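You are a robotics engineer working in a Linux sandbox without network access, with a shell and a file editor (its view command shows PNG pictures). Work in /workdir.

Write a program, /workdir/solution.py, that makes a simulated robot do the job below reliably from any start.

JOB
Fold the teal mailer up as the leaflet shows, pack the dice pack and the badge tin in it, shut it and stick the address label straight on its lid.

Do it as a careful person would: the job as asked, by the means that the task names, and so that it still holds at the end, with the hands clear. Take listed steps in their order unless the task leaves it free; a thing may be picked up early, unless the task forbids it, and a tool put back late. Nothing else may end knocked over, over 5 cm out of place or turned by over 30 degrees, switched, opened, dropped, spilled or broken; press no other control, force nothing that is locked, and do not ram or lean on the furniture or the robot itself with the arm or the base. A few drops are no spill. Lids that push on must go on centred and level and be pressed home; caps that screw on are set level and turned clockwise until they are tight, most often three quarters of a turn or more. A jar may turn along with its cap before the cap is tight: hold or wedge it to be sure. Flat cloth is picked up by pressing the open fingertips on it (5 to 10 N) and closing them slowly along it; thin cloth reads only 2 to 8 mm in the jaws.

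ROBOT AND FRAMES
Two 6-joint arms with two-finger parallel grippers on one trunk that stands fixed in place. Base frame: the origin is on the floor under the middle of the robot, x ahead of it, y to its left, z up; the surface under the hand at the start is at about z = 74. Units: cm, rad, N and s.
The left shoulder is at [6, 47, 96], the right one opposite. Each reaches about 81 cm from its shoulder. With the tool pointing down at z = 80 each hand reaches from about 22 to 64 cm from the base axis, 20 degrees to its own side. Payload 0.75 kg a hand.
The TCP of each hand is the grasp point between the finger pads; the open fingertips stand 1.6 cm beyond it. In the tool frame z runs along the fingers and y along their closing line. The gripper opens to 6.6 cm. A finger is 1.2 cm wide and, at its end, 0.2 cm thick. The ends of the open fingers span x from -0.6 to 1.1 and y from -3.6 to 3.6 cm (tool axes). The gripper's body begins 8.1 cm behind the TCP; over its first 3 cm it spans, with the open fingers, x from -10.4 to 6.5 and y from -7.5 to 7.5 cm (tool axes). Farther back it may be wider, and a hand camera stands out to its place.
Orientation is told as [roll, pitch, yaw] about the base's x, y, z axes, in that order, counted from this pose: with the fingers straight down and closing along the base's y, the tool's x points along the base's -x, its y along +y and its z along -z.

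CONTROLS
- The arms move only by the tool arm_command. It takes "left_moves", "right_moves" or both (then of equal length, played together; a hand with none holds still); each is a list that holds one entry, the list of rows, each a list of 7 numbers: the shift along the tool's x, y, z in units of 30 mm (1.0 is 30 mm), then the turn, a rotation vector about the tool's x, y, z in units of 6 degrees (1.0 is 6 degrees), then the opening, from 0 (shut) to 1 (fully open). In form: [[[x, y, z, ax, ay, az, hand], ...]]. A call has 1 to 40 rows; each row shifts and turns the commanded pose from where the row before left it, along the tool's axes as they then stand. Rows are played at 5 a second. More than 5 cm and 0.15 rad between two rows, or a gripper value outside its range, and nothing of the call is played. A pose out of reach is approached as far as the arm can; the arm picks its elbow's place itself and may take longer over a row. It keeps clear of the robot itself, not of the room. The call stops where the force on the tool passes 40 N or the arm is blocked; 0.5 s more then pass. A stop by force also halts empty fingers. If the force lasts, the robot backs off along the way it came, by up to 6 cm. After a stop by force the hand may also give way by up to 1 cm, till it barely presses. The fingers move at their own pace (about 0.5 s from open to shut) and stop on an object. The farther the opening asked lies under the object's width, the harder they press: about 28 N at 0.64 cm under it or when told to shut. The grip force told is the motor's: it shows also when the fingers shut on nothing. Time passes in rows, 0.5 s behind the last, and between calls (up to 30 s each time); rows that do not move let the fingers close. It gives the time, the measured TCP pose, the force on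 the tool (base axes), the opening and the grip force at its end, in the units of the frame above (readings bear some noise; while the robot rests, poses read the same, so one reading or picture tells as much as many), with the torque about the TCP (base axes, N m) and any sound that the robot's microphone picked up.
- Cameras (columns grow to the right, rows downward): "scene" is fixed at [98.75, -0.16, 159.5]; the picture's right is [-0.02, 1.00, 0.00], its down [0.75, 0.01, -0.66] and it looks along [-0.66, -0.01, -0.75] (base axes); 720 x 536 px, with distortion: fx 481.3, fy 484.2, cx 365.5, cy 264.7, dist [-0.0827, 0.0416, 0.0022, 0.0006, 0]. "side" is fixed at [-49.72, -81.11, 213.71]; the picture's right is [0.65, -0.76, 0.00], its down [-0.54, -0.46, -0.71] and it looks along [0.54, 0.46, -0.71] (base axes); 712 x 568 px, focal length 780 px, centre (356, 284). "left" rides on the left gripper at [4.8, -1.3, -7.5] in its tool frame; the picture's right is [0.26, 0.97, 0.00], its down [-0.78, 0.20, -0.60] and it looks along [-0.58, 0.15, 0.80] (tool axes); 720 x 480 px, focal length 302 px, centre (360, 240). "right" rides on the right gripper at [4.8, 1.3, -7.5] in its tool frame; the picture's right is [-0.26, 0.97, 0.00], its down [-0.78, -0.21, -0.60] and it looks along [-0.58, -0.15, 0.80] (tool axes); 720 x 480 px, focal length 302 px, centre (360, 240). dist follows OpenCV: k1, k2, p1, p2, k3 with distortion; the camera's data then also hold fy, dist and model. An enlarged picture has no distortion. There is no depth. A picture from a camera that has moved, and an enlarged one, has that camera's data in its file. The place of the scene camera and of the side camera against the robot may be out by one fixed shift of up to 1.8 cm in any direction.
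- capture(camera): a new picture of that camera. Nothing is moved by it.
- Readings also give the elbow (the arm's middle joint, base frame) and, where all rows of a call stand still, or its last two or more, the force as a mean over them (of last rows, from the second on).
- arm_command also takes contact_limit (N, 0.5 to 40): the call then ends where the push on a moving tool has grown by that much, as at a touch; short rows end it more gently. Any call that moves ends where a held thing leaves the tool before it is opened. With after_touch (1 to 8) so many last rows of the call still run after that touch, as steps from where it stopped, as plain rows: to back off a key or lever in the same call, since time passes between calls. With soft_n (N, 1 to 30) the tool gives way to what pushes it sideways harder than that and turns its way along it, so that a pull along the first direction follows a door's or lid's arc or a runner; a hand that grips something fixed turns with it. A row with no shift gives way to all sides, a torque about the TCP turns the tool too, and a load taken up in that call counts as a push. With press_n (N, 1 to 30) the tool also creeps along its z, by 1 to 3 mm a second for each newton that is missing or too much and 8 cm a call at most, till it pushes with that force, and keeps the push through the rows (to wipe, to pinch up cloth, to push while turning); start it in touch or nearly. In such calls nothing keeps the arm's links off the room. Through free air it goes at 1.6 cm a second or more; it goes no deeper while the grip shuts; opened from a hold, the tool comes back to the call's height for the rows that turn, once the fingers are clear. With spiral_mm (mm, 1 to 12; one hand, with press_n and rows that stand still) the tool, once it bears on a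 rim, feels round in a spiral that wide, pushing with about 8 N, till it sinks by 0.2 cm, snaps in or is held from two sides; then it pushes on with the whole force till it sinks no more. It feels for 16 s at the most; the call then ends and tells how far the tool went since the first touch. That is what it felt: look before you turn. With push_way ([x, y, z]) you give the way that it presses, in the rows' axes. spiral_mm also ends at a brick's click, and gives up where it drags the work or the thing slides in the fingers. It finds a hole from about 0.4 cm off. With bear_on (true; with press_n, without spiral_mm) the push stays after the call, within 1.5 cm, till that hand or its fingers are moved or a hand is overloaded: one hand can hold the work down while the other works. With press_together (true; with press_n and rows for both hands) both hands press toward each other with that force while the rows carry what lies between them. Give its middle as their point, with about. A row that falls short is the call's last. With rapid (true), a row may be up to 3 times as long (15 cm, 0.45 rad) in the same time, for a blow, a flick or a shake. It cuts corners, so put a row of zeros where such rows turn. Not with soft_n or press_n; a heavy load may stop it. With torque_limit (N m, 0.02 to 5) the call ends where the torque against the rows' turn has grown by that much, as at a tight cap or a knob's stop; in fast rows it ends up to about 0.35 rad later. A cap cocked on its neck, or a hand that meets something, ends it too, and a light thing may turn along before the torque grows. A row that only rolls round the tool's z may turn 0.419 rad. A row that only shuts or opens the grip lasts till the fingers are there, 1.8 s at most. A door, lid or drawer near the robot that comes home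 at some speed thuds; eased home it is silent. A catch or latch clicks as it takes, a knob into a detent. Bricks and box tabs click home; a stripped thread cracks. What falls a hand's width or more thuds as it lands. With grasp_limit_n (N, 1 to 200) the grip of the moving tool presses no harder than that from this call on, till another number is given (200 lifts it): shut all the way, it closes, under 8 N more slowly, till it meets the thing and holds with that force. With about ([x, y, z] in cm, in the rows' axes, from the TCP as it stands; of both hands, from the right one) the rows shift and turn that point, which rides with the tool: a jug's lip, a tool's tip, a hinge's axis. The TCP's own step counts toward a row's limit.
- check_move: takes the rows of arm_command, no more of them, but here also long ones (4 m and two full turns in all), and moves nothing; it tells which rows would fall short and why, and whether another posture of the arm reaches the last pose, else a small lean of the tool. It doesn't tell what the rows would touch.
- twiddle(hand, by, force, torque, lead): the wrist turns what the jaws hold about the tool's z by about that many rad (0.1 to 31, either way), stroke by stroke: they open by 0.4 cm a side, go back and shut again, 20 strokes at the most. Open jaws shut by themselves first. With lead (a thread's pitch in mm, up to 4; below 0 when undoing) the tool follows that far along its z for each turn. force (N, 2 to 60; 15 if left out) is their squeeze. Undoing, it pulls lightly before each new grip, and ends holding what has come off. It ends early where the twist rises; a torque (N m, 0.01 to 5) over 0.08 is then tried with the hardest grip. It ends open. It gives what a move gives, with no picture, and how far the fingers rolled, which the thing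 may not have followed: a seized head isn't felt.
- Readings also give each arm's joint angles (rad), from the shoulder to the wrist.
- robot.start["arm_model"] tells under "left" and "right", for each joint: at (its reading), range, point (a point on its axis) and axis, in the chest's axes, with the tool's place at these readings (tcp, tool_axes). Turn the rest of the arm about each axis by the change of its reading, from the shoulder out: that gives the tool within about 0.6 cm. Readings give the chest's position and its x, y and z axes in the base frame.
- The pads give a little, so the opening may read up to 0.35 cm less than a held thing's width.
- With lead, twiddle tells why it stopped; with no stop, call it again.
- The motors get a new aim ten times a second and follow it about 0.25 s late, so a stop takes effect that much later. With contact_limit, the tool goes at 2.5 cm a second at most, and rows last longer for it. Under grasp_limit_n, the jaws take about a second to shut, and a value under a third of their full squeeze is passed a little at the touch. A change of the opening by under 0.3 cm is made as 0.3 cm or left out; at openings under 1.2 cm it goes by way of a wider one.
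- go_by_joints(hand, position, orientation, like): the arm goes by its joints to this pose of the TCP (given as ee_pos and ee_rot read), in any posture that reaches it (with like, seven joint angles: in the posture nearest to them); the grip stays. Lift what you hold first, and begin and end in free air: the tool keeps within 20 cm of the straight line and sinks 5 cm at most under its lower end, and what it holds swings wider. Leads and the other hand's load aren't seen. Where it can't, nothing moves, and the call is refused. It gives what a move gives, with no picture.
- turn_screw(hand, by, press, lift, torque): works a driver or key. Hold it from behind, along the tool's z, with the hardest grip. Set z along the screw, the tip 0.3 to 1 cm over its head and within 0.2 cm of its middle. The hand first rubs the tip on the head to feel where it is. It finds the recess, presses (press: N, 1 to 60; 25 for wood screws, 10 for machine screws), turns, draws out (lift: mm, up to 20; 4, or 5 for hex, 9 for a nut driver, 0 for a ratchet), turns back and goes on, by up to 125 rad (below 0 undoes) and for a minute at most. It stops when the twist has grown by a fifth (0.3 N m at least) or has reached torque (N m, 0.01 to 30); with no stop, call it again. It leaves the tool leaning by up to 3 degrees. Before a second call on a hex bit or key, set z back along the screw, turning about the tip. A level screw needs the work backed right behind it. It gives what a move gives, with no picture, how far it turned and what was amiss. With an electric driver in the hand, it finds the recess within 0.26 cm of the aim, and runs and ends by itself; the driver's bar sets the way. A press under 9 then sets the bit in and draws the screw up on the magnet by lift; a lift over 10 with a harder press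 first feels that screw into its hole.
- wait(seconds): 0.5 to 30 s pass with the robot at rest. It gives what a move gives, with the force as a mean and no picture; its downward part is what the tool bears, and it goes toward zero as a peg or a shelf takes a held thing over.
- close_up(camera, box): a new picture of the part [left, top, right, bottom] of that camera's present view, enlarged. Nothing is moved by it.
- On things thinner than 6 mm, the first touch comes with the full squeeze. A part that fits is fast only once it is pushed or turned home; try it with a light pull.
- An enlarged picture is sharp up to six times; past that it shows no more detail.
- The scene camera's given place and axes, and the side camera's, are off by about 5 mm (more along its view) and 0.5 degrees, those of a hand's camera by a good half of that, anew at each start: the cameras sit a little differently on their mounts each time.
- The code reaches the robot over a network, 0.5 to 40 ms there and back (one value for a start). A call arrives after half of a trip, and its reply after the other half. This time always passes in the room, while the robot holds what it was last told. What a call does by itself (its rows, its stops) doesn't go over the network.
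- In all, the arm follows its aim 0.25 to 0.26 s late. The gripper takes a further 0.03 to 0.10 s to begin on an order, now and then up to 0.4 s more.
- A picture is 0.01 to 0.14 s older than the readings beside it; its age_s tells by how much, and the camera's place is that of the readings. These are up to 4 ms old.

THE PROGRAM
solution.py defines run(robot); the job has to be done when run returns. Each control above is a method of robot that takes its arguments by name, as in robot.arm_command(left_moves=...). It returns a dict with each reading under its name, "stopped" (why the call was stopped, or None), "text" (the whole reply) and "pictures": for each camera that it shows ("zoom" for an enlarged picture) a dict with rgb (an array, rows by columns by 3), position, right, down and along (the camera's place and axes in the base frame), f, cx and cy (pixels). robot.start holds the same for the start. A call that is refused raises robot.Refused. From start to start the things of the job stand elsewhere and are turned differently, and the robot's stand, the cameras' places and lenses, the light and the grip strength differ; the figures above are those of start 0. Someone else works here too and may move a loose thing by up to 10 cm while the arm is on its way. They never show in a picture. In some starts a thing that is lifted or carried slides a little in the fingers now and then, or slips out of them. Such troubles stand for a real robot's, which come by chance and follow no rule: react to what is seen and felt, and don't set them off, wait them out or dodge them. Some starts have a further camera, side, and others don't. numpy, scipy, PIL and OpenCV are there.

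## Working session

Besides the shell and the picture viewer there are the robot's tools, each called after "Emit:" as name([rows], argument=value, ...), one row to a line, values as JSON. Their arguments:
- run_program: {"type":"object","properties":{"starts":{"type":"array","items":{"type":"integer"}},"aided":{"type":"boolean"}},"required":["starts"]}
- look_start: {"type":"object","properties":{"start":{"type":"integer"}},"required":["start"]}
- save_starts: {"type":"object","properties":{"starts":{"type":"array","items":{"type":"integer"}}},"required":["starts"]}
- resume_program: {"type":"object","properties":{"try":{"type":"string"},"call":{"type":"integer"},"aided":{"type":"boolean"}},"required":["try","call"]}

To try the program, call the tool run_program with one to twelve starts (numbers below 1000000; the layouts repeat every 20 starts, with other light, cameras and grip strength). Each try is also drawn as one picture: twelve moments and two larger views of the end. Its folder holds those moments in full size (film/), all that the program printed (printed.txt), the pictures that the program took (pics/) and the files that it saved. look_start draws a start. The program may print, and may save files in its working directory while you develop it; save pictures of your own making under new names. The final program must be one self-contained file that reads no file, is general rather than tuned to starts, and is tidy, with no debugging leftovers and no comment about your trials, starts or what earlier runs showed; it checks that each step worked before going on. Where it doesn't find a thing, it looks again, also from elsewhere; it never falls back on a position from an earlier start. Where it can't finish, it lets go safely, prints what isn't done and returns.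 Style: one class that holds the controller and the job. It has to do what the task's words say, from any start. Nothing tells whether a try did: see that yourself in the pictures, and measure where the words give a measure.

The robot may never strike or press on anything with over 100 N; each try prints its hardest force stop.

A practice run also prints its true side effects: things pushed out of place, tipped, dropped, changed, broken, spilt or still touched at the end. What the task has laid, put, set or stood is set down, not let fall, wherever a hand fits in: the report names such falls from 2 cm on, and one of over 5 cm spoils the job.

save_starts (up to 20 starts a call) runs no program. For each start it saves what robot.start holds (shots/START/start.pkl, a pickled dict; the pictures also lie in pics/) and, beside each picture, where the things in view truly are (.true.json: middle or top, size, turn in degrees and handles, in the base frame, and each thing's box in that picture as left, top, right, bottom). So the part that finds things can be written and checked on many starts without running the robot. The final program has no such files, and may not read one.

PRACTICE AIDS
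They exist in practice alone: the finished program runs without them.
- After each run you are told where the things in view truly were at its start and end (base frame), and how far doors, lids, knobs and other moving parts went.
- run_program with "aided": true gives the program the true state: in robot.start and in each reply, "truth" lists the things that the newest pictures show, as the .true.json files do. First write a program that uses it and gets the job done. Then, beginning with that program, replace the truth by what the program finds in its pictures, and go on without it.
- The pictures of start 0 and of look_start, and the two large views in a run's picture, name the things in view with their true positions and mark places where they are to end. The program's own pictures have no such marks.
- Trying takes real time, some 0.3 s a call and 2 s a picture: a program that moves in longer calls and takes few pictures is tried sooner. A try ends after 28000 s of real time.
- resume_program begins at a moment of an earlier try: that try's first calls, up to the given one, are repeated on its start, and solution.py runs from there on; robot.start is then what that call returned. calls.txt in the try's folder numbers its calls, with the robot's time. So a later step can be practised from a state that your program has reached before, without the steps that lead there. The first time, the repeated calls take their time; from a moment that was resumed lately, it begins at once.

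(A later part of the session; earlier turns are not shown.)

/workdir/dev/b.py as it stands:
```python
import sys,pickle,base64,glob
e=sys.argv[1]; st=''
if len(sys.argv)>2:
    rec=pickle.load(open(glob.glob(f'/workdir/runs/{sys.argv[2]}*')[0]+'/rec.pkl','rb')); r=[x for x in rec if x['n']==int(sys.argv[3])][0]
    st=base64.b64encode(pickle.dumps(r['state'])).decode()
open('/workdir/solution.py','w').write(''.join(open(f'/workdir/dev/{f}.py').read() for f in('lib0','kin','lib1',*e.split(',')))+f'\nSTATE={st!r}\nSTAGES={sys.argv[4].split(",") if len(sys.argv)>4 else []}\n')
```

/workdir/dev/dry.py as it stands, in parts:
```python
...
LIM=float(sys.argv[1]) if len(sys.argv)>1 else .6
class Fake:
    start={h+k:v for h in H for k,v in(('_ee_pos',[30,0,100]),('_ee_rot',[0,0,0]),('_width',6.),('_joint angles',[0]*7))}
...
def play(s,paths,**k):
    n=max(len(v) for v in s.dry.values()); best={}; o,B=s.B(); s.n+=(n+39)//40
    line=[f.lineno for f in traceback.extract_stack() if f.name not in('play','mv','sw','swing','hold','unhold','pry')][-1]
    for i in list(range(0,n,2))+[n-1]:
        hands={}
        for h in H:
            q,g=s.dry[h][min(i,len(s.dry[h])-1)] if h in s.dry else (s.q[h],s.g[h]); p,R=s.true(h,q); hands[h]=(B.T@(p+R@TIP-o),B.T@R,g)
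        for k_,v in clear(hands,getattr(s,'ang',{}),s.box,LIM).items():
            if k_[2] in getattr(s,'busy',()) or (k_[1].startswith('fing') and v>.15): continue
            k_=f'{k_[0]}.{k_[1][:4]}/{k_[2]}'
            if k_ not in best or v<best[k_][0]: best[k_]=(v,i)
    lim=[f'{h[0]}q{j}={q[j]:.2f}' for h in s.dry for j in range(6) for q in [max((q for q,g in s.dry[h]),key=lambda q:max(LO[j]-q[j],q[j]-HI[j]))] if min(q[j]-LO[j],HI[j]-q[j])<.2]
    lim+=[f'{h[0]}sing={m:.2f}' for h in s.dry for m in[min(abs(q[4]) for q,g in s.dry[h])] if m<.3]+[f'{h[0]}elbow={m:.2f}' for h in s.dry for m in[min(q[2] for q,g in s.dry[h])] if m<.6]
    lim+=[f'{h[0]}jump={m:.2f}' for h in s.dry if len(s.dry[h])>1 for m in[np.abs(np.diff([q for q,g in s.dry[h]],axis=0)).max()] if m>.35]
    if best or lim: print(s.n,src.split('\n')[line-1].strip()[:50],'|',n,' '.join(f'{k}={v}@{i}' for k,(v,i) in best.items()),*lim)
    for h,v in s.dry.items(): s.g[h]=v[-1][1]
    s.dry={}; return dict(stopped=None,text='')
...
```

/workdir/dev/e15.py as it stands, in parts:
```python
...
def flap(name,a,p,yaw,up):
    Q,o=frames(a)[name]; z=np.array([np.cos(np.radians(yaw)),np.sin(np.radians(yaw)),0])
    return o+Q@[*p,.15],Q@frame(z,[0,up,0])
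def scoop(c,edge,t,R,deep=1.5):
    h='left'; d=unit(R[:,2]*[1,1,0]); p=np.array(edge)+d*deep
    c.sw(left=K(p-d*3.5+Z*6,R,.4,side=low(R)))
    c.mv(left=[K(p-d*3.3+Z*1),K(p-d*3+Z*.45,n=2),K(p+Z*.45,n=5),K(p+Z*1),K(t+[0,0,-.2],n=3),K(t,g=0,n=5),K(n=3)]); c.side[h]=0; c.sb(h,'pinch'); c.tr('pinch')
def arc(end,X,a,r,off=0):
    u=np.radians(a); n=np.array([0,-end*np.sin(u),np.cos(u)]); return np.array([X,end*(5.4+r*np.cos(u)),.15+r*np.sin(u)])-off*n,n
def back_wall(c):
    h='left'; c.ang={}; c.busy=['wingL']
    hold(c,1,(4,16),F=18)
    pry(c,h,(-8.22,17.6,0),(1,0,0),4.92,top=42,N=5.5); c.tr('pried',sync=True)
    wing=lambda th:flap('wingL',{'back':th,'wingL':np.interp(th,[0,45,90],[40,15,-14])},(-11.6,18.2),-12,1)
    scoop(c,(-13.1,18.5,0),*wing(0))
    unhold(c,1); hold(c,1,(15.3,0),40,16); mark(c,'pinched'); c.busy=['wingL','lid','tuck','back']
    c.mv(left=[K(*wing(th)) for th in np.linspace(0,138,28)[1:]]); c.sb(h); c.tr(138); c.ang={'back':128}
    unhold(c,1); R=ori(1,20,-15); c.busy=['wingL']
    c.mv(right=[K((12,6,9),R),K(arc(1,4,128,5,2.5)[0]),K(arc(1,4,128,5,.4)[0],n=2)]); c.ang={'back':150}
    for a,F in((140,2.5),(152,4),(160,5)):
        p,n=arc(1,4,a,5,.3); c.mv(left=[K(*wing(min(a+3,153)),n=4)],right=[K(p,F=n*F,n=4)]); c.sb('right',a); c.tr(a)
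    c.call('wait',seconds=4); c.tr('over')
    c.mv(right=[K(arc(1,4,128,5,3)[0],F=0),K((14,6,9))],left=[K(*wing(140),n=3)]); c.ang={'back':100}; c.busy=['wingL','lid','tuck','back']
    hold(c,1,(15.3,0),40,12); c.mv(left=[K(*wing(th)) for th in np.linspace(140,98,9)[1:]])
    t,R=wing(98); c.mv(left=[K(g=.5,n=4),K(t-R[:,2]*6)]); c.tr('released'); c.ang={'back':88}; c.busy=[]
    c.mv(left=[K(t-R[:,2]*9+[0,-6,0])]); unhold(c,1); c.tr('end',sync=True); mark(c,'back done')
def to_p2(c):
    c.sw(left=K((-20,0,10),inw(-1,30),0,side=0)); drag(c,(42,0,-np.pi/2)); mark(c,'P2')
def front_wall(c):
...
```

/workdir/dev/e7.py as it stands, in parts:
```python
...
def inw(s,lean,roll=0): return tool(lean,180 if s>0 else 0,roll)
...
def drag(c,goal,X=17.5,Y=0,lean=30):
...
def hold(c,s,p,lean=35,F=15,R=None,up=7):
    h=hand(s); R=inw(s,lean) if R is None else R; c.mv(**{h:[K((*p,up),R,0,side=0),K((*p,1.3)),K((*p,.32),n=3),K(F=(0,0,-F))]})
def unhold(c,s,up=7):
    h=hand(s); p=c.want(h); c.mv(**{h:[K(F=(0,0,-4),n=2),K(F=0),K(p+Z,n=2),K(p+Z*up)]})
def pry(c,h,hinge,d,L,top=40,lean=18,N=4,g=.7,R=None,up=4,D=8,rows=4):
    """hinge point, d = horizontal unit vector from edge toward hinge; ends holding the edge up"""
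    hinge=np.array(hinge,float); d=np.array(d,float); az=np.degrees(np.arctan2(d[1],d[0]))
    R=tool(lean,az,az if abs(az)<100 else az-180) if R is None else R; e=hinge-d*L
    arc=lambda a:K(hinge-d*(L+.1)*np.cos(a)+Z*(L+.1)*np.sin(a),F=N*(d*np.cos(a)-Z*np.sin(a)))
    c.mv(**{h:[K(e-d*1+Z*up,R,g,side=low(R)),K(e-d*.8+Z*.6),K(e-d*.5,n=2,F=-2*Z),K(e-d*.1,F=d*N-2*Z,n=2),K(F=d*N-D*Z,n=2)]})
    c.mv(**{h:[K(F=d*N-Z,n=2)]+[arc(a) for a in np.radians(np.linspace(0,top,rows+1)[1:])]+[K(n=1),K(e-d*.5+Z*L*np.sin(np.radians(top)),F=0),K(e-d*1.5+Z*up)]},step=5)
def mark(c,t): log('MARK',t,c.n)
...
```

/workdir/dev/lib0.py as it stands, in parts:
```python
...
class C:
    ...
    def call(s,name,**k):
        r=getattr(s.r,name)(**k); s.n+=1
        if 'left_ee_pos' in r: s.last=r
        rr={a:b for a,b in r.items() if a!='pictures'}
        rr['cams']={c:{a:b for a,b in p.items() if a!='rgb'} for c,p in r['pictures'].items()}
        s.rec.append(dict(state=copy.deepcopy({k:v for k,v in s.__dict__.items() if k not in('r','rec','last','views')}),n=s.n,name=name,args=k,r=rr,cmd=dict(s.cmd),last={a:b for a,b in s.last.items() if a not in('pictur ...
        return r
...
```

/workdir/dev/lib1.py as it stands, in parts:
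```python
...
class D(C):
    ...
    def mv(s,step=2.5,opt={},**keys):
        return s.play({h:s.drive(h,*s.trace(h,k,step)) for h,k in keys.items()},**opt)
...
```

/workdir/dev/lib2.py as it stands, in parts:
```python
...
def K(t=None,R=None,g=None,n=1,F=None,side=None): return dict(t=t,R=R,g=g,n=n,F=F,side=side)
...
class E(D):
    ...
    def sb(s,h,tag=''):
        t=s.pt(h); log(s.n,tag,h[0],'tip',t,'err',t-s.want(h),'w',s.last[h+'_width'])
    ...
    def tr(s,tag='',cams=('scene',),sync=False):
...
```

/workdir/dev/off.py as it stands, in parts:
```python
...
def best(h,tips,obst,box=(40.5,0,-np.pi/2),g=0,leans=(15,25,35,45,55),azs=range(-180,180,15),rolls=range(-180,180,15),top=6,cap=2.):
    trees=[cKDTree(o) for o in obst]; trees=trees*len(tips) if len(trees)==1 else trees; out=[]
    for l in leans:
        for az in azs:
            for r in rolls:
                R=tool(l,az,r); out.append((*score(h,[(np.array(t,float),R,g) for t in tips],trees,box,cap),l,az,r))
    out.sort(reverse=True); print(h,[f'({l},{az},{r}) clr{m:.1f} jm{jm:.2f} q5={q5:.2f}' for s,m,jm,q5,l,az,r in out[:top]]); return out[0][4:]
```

```bash
cd /workdir; python3 - <<'E'
s=open('dev/e15.py').read()
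a=s.index('def back_wall'); b=s.index('def to_p2')
s=s[:a]+'''def back_wall(c):
    h='left'; c.ang={}; c.busy=['wingL']
    hold(c,1,(4,16),F=18)
    pry(c,h,(-8.22,17.6,0),(1,0,0),4.92,top=42,N=5.5); c.tr('pried',sync=True)
    wing=lambda th,d:flap('wingL',{'back':th,'lid':d-th,'wingL':np.interp(d,[0,60],[40,8])},(-11.4,18),-18,1)
    scoop(c,(-13.1,18.5,0),*wing(0,0))
    unhold(c,1); hold(c,1,(17,0),22,16); mark(c,'pinched'); c.busy=['wingL','lid','tuck','back']
    c.mv(left=[K(*wing(th,th)) for th in np.linspace(0,98,20)[1:]]); c.sb(h); c.tr(98); c.ang={'back':150,'lid':-50}
    for a,F in((112,4),(126,5),(140,5),(153,6),(160,6.5)):
        c.mv(left=[K(*wing(a,98),F=-F*Z+arc(1,0,a,1)[1]*.7,n=4)]); c.sb(h,a); c.tr(a)
    c.call('wait',seconds=4); c.tr('over')
    c.mv(left=[K(*wing(a,d),F=0) for a,d in((145,95),(130,90),(115,82),(104,76),(96,70))])
    t,R=wing(96,70); c.mv(left=[K(g=.5,n=4),K(t-R[:,2]*6)]); c.tr('released'); c.ang={'back':86,'lid':-22,'wingL':18}; c.busy=[]
    c.mv(left=[K(t-R[:,2]*9+[0,-6,0])]); unhold(c,1); c.tr('end',sync=True); mark(c,'back done')
'''+s[b:]
s=s.replace("inw(-1,30),0,side=0)); drag(c,(42,0,-np.pi/2))","inw(-1,20),0,side=0)); drag(c,(42,1,-np.pi/2),15,-2,20)")
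open('dev/e15.py','w').write(s)
s=open('dev/dry.py').read()
s=s.replace("    if best or lim:","    best={k:v for k,v in best.items() if (k,v[0]) not in SEEN}; SEEN.update((k,v[0]) for k,v in best.items())\n    if best or lim:").replace("class Fake","SEEN=set()\nclass Fake").replace("strip()[:50]","strip()[:36]")
open('dev/dry.py','w').write(s)
E
python3 dev/b.py lib2,model,e7,e13,e15 019 29 back_wall,to_p2,front_wall,left_ears,left_wall && python3 dev/dry.py
```

```text
34 c.sw(left=K(p-d*3.5+Z*6,R,.4,side=lo | 52  lq5=2.93
35 c.mv(left=[K(p-d*3.3+Z*1),K(p-d*3+Z* | 22  lq1=1.06 lq5=2.93
37 unhold(c,1); hold(c,1,(17,0),22,16); | 18 r.rail/feeder=0.0@12
51 c.mv(**{hand(s):[K(d*u+rz(a*u)@P[s], | 12 l.rail/wingL=-0.1@8 r.fing/bearR=0.1@8 r.rail/wingR=-0.1@10
58 c.mv(left=[K(*ear(th)) for th in(*ra | 12  lq5=2.93
74 c.mv(**{h:[K(at(-20,1.5,7)[0]+Z*2,R, | 21 l.big/wingL=0.4@18
76 c.mv(**{h:[K(at(e)[0],F=0) for e in  | 7 l.big/wingL=0.2@0
96 c.mv(**{h:[K(A(th,6.15),ori(s,a,22), | 4 l.rail/front=0.1@3
108 r=c.mv(**{h:[K(g=0,n=4),K(n=3)]}); c | 7 l.fing/fearL=-0.1@4
```

```bash
cd /workdir && ls dev && cat dev/lib2.py
```

```text
b.py
dry.py
e1.py
e10.py
e11.py
e12.py
e13.py
e14.py
e15.py
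e2.py
e3.py
e4.py
e5.py
e6.py
e7.py
e8.py
e9.py
geom.py
kin.py
l
lib0.py
lib1.py
lib2.py
m
model.py
off.py
KP=np.array([43,265,227,10,37,10.])
def K(t=None,R=None,g=None,n=1,F=None,side=None): return dict(t=t,R=R,g=g,n=n,F=F,side=side)
def spot(g,side): return TIP+[0,side*(g*3.3+.1),0]
class E(D):
    def setup(s):
        if not hasattr(s,'F'): s.F={h:np.zeros(3) for h in H}; s.side={h:0 for h in H}
    def drive(s,h,qs,gs,Fs=None,ats=None):
        out=[]
        for i,(q,g) in enumerate(zip(qs,gs)):
            s.dir[h]=np.clip(s.dir[h]+(q-s.q[h])/.002,-1,1); s.q[h]=q; G=grav(h,q); tau=np.zeros(6)
            if Fs is not None:
                P,R,a,p=chain(h,q+s.cal[h][:6]); tau=np.cross(a,(P+R@ats[i]-p)/100)@(s.B()[1]@Fs[i])
            sag=G*[0,.0028,.0016,.013,0,0]; dead=np.abs(G)*[0,.00145,.0017,0,0,0]+[.0023,.0025,.001,.0033,.0033,.002]
            out.append((*fk(h,q-sag+dead*s.dir[h]+tau/KP),g))
        return out
    def pt(s,h): t,R=s.tip(h); return t+R@(spot(s.last[h+'_width']/6.6,s.side[h])-TIP)
    def want(s,h): t,R=s.aim(h); return t+R@(spot(s.g[h],s.side[h])-TIP)
    def trace(s,h,keys,step=2.5):
        c0,R0_=s.aim(h); g0=s.g[h]; q=s.q[h]; F0=s.F[h]; qs=[];gs=[];Fs=[];ats=[]
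        for k in keys:
            if k['side'] is not None: s.side[h]=k['side']
            sd=s.side[h]; t0=c0+R0_@(spot(g0,sd)-TIP)
            t=t0 if k['t'] is None else np.array(k['t'],float); R=R0_ if k['R'] is None else k['R']; g=g0 if k['g'] is None else k['g']; F=F0 if k['F'] is None else np.array(k['F'],float)*np.ones(3)
            w=lg(R0_.T@R); n=int(max(1,np.ceil(np.linalg.norm(t-t0)/step),np.ceil(np.linalg.norm(w)/.1),np.ceil(np.linalg.norm((F-F0)*[1,1,.4])/2.5),k['n']))
            for j in range(1,n+1):
                u=j/n; Ru=R0_@rv(w*u); gu=g0+(g-g0)*u; c0=t0+(t-t0)*u-Ru@(spot(gu,sd)-TIP)
                q=s.solve(h,c0,Ru,q); qs.append(q); gs.append(gu); Fs.append(F0+(F-F0)*u); ats.append(spot(gu,sd))
            R0_,g0,F0=R,g,F
        s.F[h]=F0
        return qs,gs,Fs,ats
    def sw(s,**goal):
        g2={}
        for h,k in goal.items():
            if k['side'] is not None: s.side[h]=k['side']
            g=s.g[h] if k['g'] is None else k['g']; g2[h]=(np.array(k['t'],float)-k['R']@(spot(g,s.side[h])-TIP),k['R'],g); s.F[h]=np.zeros(3)
        return s.swing(**g2)
    def sb(s,h,tag=''):
        t=s.pt(h); log(s.n,tag,h[0],'tip',t,'err',t-s.want(h),'w',s.last[h+'_width'])
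    def changes(s,T):
        old=s.__dict__.setdefault('seen',{}); new={''.join(w[0] for w in k[12:].split()):t['now'] for k,t in T.items() if 'now' in t}
        out=' '.join(f'{k}={v}' for k,v in sorted(new.items()) if abs(v-old.get(k,0))>.7); old.update({k:v for k,v in new.items() if abs(v-old.get(k,0))>.7}); return out
    def tr(s,tag='',cams=('scene',),sync=False):
        T={}
        for cam in cams:
            for t in s.call('capture',camera=cam).get('truth',[]): T[t['name']]=t
        m=T.get('teal mailer',{})
        log(s.n,'T',tag,m.get('centre'),m.get('yaw'),m.get('tilt'),s.changes(T))
        if m:
            b=np.array([*m['centre'][:2],np.radians(m['yaw'])])
            if not hasattr(s,'gauge'): s.gauge=s.box-b; log('gauge',s.gauge)
            if sync: s.box=b+s.gauge
        return T
def start(robot):
    c=begin(robot); c.__class__=E; c.setup(); return c
def low(R): return -np.sign(R[2,1])
def qe(c,h): return np.round((c.joints(h)-c.q[h])*1000)
class Stop(Exception): pass
def _play(s,paths,**k):
    r=C.play(s,paths,**k)
    for l in r['text'].split('\n'):
        if 'sound' in l or 'click' in l or 'heard' in l: log('SOUND',l)
    if r['stopped']:
        for h in paths: s.cmd[h]=s.pose(h); s.q[h]=s.joints(h); s.F[h]=np.zeros(3)
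        raise Stop(r['stopped'])
    return r
E.play=_play
```

```bash
cd /workdir && cat dev/model.py dev/e7.py dev/e13.py dev/e15.py
```

```text
def mirror(half): return half+[(-x,y) for x,y in half[::-1]]
def make_panels():
    P={'base':(None,0,0,mirror([(9.33,-5.4),(9.33,5.4)])),
       'front':('base',(0,-5.4),(-1,0,0),mirror([(1.0,-11.28),(9,-11.28),(9,-5.4)])+[(-.9,-10.8),(-.5,-10.4),(.5,-10.4),(.9,-10.8)]),
       'back':('base',(0,5.4),(1,0,0),mirror([(9,5.4),(9,11.29)])),
       'lid':('back',(0,11.29),(1,0,0),mirror([(8.22,11.29),(8.22,21.73)])),
       'tuck':('lid',(0,21.73),(1,0,0),mirror([(7.67,21.73),(7.67,25),(7.4,26),(6.67,26.73),(5.67,27)]))}
    for s,n in((-1,'L'),(1,'R')):
        f=lambda pts:[(s*x,y) for x,y in pts][::s]
        ear=[(9,5.74),(13.45,5.74),(13.9,6.1),(13.9,9.5),(11.3,10.95),(9,11.05)]
        P['fear'+n]=('front',(9*s,0),(0,-s,0),f([(x,-y) for x,y in ear[::-1]]))
        P['bear'+n]=('back',(9*s,0),(0,-s,0),f(ear))
        P['outer'+n]=('base',(9.33*s,0),(0,-s,0),f([(9.33,-5.51),(15.23,-5.51),(15.23,5.51),(9.33,5.51)]))
        P['top'+n]=('outer'+n,(15.23*s,0),(0,-s,0),f([(15.23,-5.08),(15.92,-5.08),(15.92,5.08),(15.23,5.08)]))
        side=[(21.57,1.9),(21.92,2),(21.92,3.75),(21.57,3.85),(21.57,4.8),(15.92,5.06)]
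        P['inner'+n]=('top'+n,(15.92*s,0),(0,-s,0),f([(x,-y) for x,y in side[::-1]]+side))
        P['wing'+n]=('lid',(8.22*s,0),(0,-s,0),f([(8.22,11.4),(9.32,11.87),(10.44,12.56),(11.9,14.11),(13.14,16.02),(13.14,19.3),(8.22,21.06)]))
    return P
PANELS=make_panels()
def frames(a):
    F={}
    for n,(par,pt,ax,poly) in PANELS.items():
        if par is None: F[n]=(np.eye(3),np.zeros(3)); continue
        R,t=F[par]; Q=rv(np.array(ax)*np.radians(a.get(n,0))); p=np.array([*pt,.15]); F[n]=(R@Q,t+R@(p-Q@p))
    return F
def place(a,n,x,y,z=.15): R,t=frames(a)[n]; return t+R@[x,y,z]
Z=np.array([0,0,1.])
def hand(s): return 'right' if s>0 else 'left'
def inw(s,lean,roll=0): return tool(lean,180 if s>0 else 0,roll)
def unflip(c):
    for h in H:
        if c.q[h][4]<0:
            c.mv(**{h:[K(c.want(h)+[0,0,8])]})
            q=ik(h,[33,-24.*SG[h],98],R0); c.call('go_by_joints',hand=h,position=[33,-24.*SG[h],98],orientation=[0,0,0],like=list(map(float,np.insert(q,2,0))))
            c.cmd[h]=(np.array([33,-24.*SG[h],98]),R0); c.q[h]=c.joints(h); log('unflip',c.q[h])
def drag(c,goal,X=17.5,Y=0,lean=30):
    c.mv(**{hand(s):[K((s*(X+2),Y,8),inw(s,lean),0,side=0),K((s*X,Y,1.5)),K((s*X,Y,.35),n=2),K(F=(0,0,-5))] for s in(-1,1)})
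    P={s:c.pt(hand(s))*[1,1,0]+Z*.35 for s in(-1,1)}
    o,B=c.B(); d=B.T@np.r_[np.array(goal[:2])-c.box[:2],0]; a=goal[2]-c.box[2]; n=int(max(2,np.linalg.norm(d)/.8,abs(a)/.06))
    c.mv(**{hand(s):[K(d*u+rz(a*u)@P[s],rz(a*u)@inw(s,lean)) for u in np.arange(1,n+1)/n] for s in(-1,1)})
    c.box=np.array(goal,float)
    for h in H: c.F[h]=np.array([0,0,-5.])
    for i in range(4):
        e={s:(P[s]-c.pt(hand(s)))*[1,1,0] for s in(-1,1)}; log('drag err',e[-1],e[1])
        if max(np.linalg.norm(v) for v in e.values())<.4: break
        c.mv(**{hand(s):[K(F=c.F[hand(s)]+1.5*e[s],n=2)] for s in(-1,1)})
    c.mv(**{hand(s):[K(F=(0,0,-5),n=2),K(F=0),K(P[s]+Z*1.2,n=2),K(P[s]+[s*3,0,7])] for s in(-1,1)})
    c.tr('dragged',sync=True)
def hold(c,s,p,lean=35,F=15,R=None,up=7):
    h=hand(s); R=inw(s,lean) if R is None else R; c.mv(**{h:[K((*p,up),R,0,side=0),K((*p,1.3)),K((*p,.32),n=3),K(F=(0,0,-F))]})
def unhold(c,s,up=7):
    h=hand(s); p=c.want(h); c.mv(**{h:[K(F=(0,0,-4),n=2),K(F=0),K(p+Z,n=2),K(p+Z*up)]})
def pry(c,h,hinge,d,L,top=40,lean=18,N=4,g=.7,R=None,up=4,D=8,rows=4):
    """hinge point, d = horizontal unit vector from edge toward hinge; ends holding the edge up"""
    hinge=np.array(hinge,float); d=np.array(d,float); az=np.degrees(np.arctan2(d[1],d[0]))
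    R=tool(lean,az,az if abs(az)<100 else az-180) if R is None else R; e=hinge-d*L
    arc=lambda a:K(hinge-d*(L+.1)*np.cos(a)+Z*(L+.1)*np.sin(a),F=N*(d*np.cos(a)-Z*np.sin(a)))
    c.mv(**{h:[K(e-d*1+Z*up,R,g,side=low(R)),K(e-d*.8+Z*.6),K(e-d*.5,n=2,F=-2*Z),K(e-d*.1,F=d*N-2*Z,n=2),K(F=d*N-D*Z,n=2)]})
    c.mv(**{h:[K(F=d*N-Z,n=2)]+[arc(a) for a in np.radians(np.linspace(0,top,rows+1)[1:])]+[K(n=1),K(e-d*.5+Z*L*np.sin(np.radians(top)),F=0),K(e-d*1.5+Z*up)]},step=5)
def mark(c,t): log('MARK',t,c.n)
def ori(s,a,b=0,roll=0):
    """tip points inward by a, toward the lid by b; roll as for the left hand"""
    return Ry(s*a)@Rx(b)@Rz(90-s*roll)@R0
def wall_up(c,s):
    h=hand(s); n='LR'[s>0]; c.busy=['outer'+n,'top'+n,'inner'+n]; P=lambda x,z,y=-1:(s*x,y,z); V=lambda x,z:np.array([-s*x,0,z])
    A=lambda th,r:P(9.33+r*np.cos(np.radians(th)),.15+r*np.sin(np.radians(th)))
    pry(c,h,(s*9.33,0,0),(-s,0,0),12.24,top=48,N=3,R=ori(s,18),rows=9,up=5); c.tr('pried',('scene',h),sync=True)
    if c.seen.get(n.lower()+'ow',0)<8: raise Stop('no set')
    R=ori(s,50); c.mv(**{h:[K(P(25,4),R,.9,side=low(R)),K(P(24,1.5)),K(P(21,1),n=3),K(P(19.5,1.3),F=V(.3,.3),n=2)]}); c.sb(h); c.tr('under')
    for p,a,b,g in((P(17.3,2.2),50,0,.7),(A(33,6.3),50,0,.4),(A(55,6.2),32,0,.3),(A(72,6.2),15,10,.3),(A(89,6.2),-3,22,.3)):
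        c.mv(**{h:[K(p,ori(s,a,b),g,F=V(np.cos(np.radians(a)),np.sin(np.radians(a))),n=3)]}); c.sb(h); c.tr(a)
    c.call('wait',seconds=2); mark(c,'outer up')
def top_fold(c,s):
    h=hand(s); P=lambda x,z,y=-1:(s*x,y,z); A=lambda th,r:P(9.33+r*np.cos(np.radians(th)),.15+r*np.sin(np.radians(th)))
    c.mv(**{h:[K(A(78,6.15),ori(s,5,22),F=0,n=3)]}); c.mv(**{h:[K(A(80,6.15),g=0,side=0,n=4),K(n=3)]}); c.sb(h); c.tr('clamp',('scene',h))
    for th,a in((68,-10),(58,-25),(50,-42)):
        c.mv(**{h:[K(A(th,6.15),ori(s,a,22),n=4)]}); c.sb(h); c.tr(a)
    c.call('wait',seconds=2); c.tr('held')
    c.mv(**{h:[K(A(50,6.15),ori(s,-12,22)),K(g=.4,n=3),K(P(12.3,12.5,-3),ori(s,0,20))]}); c.tr('free',sync=True); mark(c,'top folded')
def curl(c,s):
    h=hand(s); P=lambda x,z,y=-1:(s*x,y,z); V=lambda x,z:np.array([-s*x,0,z])
    R=ori(s,20,10); c.mv(**{h:[K(P(15,13),R,1.,side=-low(R)),K(P(14.5,10))]})
    for x,z,a,b,g,F in((11,9.8,20,10,1,(.5,0)),(8,9,20,10,1,(.8,-.3)),(6,7.5,20,12,1,(.5,-.8)),(4.8,5.8,18,15,1,(0,-1.5)),(5,4,14,18,.9,(-.7,-2)),(6.2,2.7,8,22,.62,(-1.5,-1.5)),(7.5,2.2,3,22,.38,(-1,-1))):
        c.mv(**{h:[K(P(x,z),ori(s,a,b),g,F=V(*F),n=3)]}); c.sb(h); c.tr((x,z))
    mark(c,'straddled')
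    c.mv(**{h:[K(P(9,2.3),ori(s,0,22),.25,F=0,side=0,n=3)]}); c.tr('near')
    r=c.mv(**{h:[K(g=0,n=4),K(n=3)]}); c.sb(h); c.tr('squeezed',('scene',h))
    c.mv(**{h:[K(g=.5,n=3),K(P(9,9,-3))]}); c.tr('released',('scene',h))
def run(robot):
    c=start(robot)
    try:
        c.ang={'front':71,'back':62,'wingL':18,'fearL':83,'bearL':78}
        unhold(c,1,4); c.mv(right=[K((16,-4,9))]); c.sw(right=K((12,-2,8),ori(1,28,0,90))); hold(c,1,(6.5,-1),F=15,up=4,R=ori(1,28,0,90))
        c.sw(left=K((-23,0,7),ori(-1,18),.7,side=0))
        wall_up(c,-1); top_fold(c,-1); curl(c,-1)
    except Exception as e: log('EXC',repr(e))
    finally: c.keep()
def side(s,lean,az,roll): return tool(lean,az,roll) if s<0 else tool(lean,180-az,-roll)
def flap(name,a,p,yaw,up):
    Q,o=frames(a)[name]; z=np.array([np.cos(np.radians(yaw)),np.sin(np.radians(yaw)),0])
    return o+Q@[*p,.15],Q@frame(z,[0,up,0])
def scoop(c,edge,t,R,deep=1.5):
    h='left'; d=unit(R[:,2]*[1,1,0]); p=np.array(edge)+d*deep
    c.sw(left=K(p-d*3.5+Z*6,R,.4,side=low(R)))
    c.mv(left=[K(p-d*3.3+Z*1),K(p-d*3+Z*.45,n=2),K(p+Z*.45,n=5),K(p+Z*1),K(t+[0,0,-.2],n=3),K(t,g=0,n=5),K(n=3)]); c.side[h]=0; c.sb(h,'pinch'); c.tr('pinch')
def arc(end,X,a,r,off=0):
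    u=np.radians(a); n=np.array([0,-end*np.sin(u),np.cos(u)]); return np.array([X,end*(5.4+r*np.cos(u)),.15+r*np.sin(u)])-off*n,n
def back_wall(c):
    h='left'; c.ang={}; c.busy=['wingL']
    hold(c,1,(4,16),F=18)
    pry(c,h,(-8.22,17.6,0),(1,0,0),4.92,top=42,N=5.5); c.tr('pried',sync=True)
    wing=lambda th,d:flap('wingL',{'back':th,'lid':d-th,'wingL':np.interp(d,[0,60],[40,8])},(-11.4,18),-18,1)
    scoop(c,(-13.1,18.5,0),*wing(0,0))
    unhold(c,1); hold(c,1,(17,0),22,16); mark(c,'pinched'); c.busy=['wingL','lid','tuck','back']
    c.mv(left=[K(*wing(th,th)) for th in np.linspace(0,98,20)[1:]]); c.sb(h); c.tr(98); c.ang={'back':150,'lid':-50}
    for a,F in((112,4),(126,5),(140,5),(153,6),(160,6.5)):
        c.mv(left=[K(*wing(a,98),F=-F*Z+arc(1,0,a,1)[1]*.7,n=4)]); c.sb(h,a); c.tr(a)
    c.call('wait',seconds=4); c.tr('over')
    c.mv(left=[K(*wing(a,d),F=0) for a,d in((145,95),(130,90),(115,82),(104,76),(96,70))])
    t,R=wing(96,70); c.mv(left=[K(g=.5,n=4),K(t-R[:,2]*6)]); c.tr('released'); c.ang={'back':86,'lid':-22,'wingL':18}; c.busy=[]
    c.mv(left=[K(t-R[:,2]*9+[0,-6,0])]); unhold(c,1); c.tr('end',sync=True); mark(c,'back done')
def to_p2(c):
    c.sw(left=K((-20,0,10),inw(-1,20),0,side=0)); drag(c,(42,1,-np.pi/2),15,-2,20); mark(c,'P2')
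def front_wall(c):
    h='left'; X=6
    hold(c,1,(3,-3),F=16,R=inw(1,40,110)); c.busy=['front','fearL','fearR']
    pry(c,h,(-9,-8,0),(1,0,0),4.9,top=45,N=3,R=tool(18,0,0),rows=5); c.tr('pried',sync=True)
    ear=lambda th:flap('fearL',{'front':th,'fearL':np.interp(th,[0,50],[40,30])},(-12.3,-8.6),6,1)
    scoop(c,(-13.9,-8.7,0),*ear(0))
    c.mv(left=[K(*ear(th)) for th in(*range(5,46,5),40,30)]); t,R=ear(30); c.mv(left=[K(g=.4,n=4),K(t-R[:,2]*5)]); c.tr('released',sync=True); mark(c,'front set')
    R=tool(30,45,30); P=lambda a,r=4.9:arc(-1,X,a,r)[0]; N=lambda a:arc(-1,X,a,1)[1]
    unhold(c,1,3); c.mv(right=[K((8,-4,3))]); hold(c,1,(12,0),F=16,up=4,R=tool(40,200,100))
    c.sw(left=K((-8,-13,9),tool(15,60,30),0,side=0))
    c.mv(left=[K(P(0,7.5)+Z*6,R),K(P(0,7.2)+Z*.55),K(P(8,5.3))]+[K(P(a),F=N(a)*np.interp(a,[15,45],[.5,2.2])) for a in range(15,136,8)]+[K(P(a,5.1),F=N(a)*F,n=3) for a,F in((150,3),(165,4.7))]); c.tr('ploughed')
    c.call('wait',seconds=4); c.tr('over')
    c.mv(left=[K(P(a),F=0) for a in range(143,70,-12)]+[K(P(60,7)),K(P(60,7)+[-8,0,3])]); c.ang['front']=88; c.busy=[]; c.tr('front',sync=True); mark(c,'front done')
def ear(c,s,end):
    h=hand(s); name=('fear' if end<0 else 'bear')+'LR'[s>0]; c.busy=[name]
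    def at(e,off=.5,r=3.7):
        Q,o=frames({**c.ang,name:e})[name]; return o+Q@[s*(9+r),end*(5.25+np.interp(e,[90,152],[3,1.4])),-off],Q[:,2]
    R=side(s,*((48,-5,15) if end<0 else (52,15,0)))
    c.mv(**{h:[K(at(-20,1.5,7)[0]+Z*2,R,0,side=0),K(at(-20,1.5)[0])]+[K(at(e)[0],F=at(e)[1]*np.interp(e,[0,25],[0,.8])) for e in np.linspace(0,158,14)]}); c.sb(h,name); c.tr(name)
    c.call('wait',seconds=3)
    c.mv(**{h:[K(at(e)[0],F=0) for e in np.linspace(158,75,5)[1:]]+[K(at(75,6)[0]+Z*2)]}); c.ang[name]=88; c.tr()
def left_ears(c):
    c.mv(left=[K((-14,-12,7),tool(25,60,30))]); c.sw(left=K((-17,-9,7),side(-1,48,-5,15),0))
    ear(c,-1,-1); c.mv(left=[K((-18,3,5))]); ear(c,-1,1); mark(c,'ears')
def left_wall(c):
    unhold(c,1,4); c.mv(right=[K((14,-6,10))]); c.sw(right=K((12,-3,8),ori(1,28,0,90))); hold(c,1,(6.5,-2.5),F=15,up=4,R=ori(1,28,0,90))
    c.sw(left=K((-23,0,7),ori(-1,18),.7,side=0))
    wall_up(c,-1); top_fold(c,-1); curl(c,-1)
def run(robot):
    c=start(robot)
    try:
        c.tr('start',sync=True)
        for f in STAGES: globals()[f](c)
    except Exception as e: log('EXC',repr(e))
    finally: c.keep()
```

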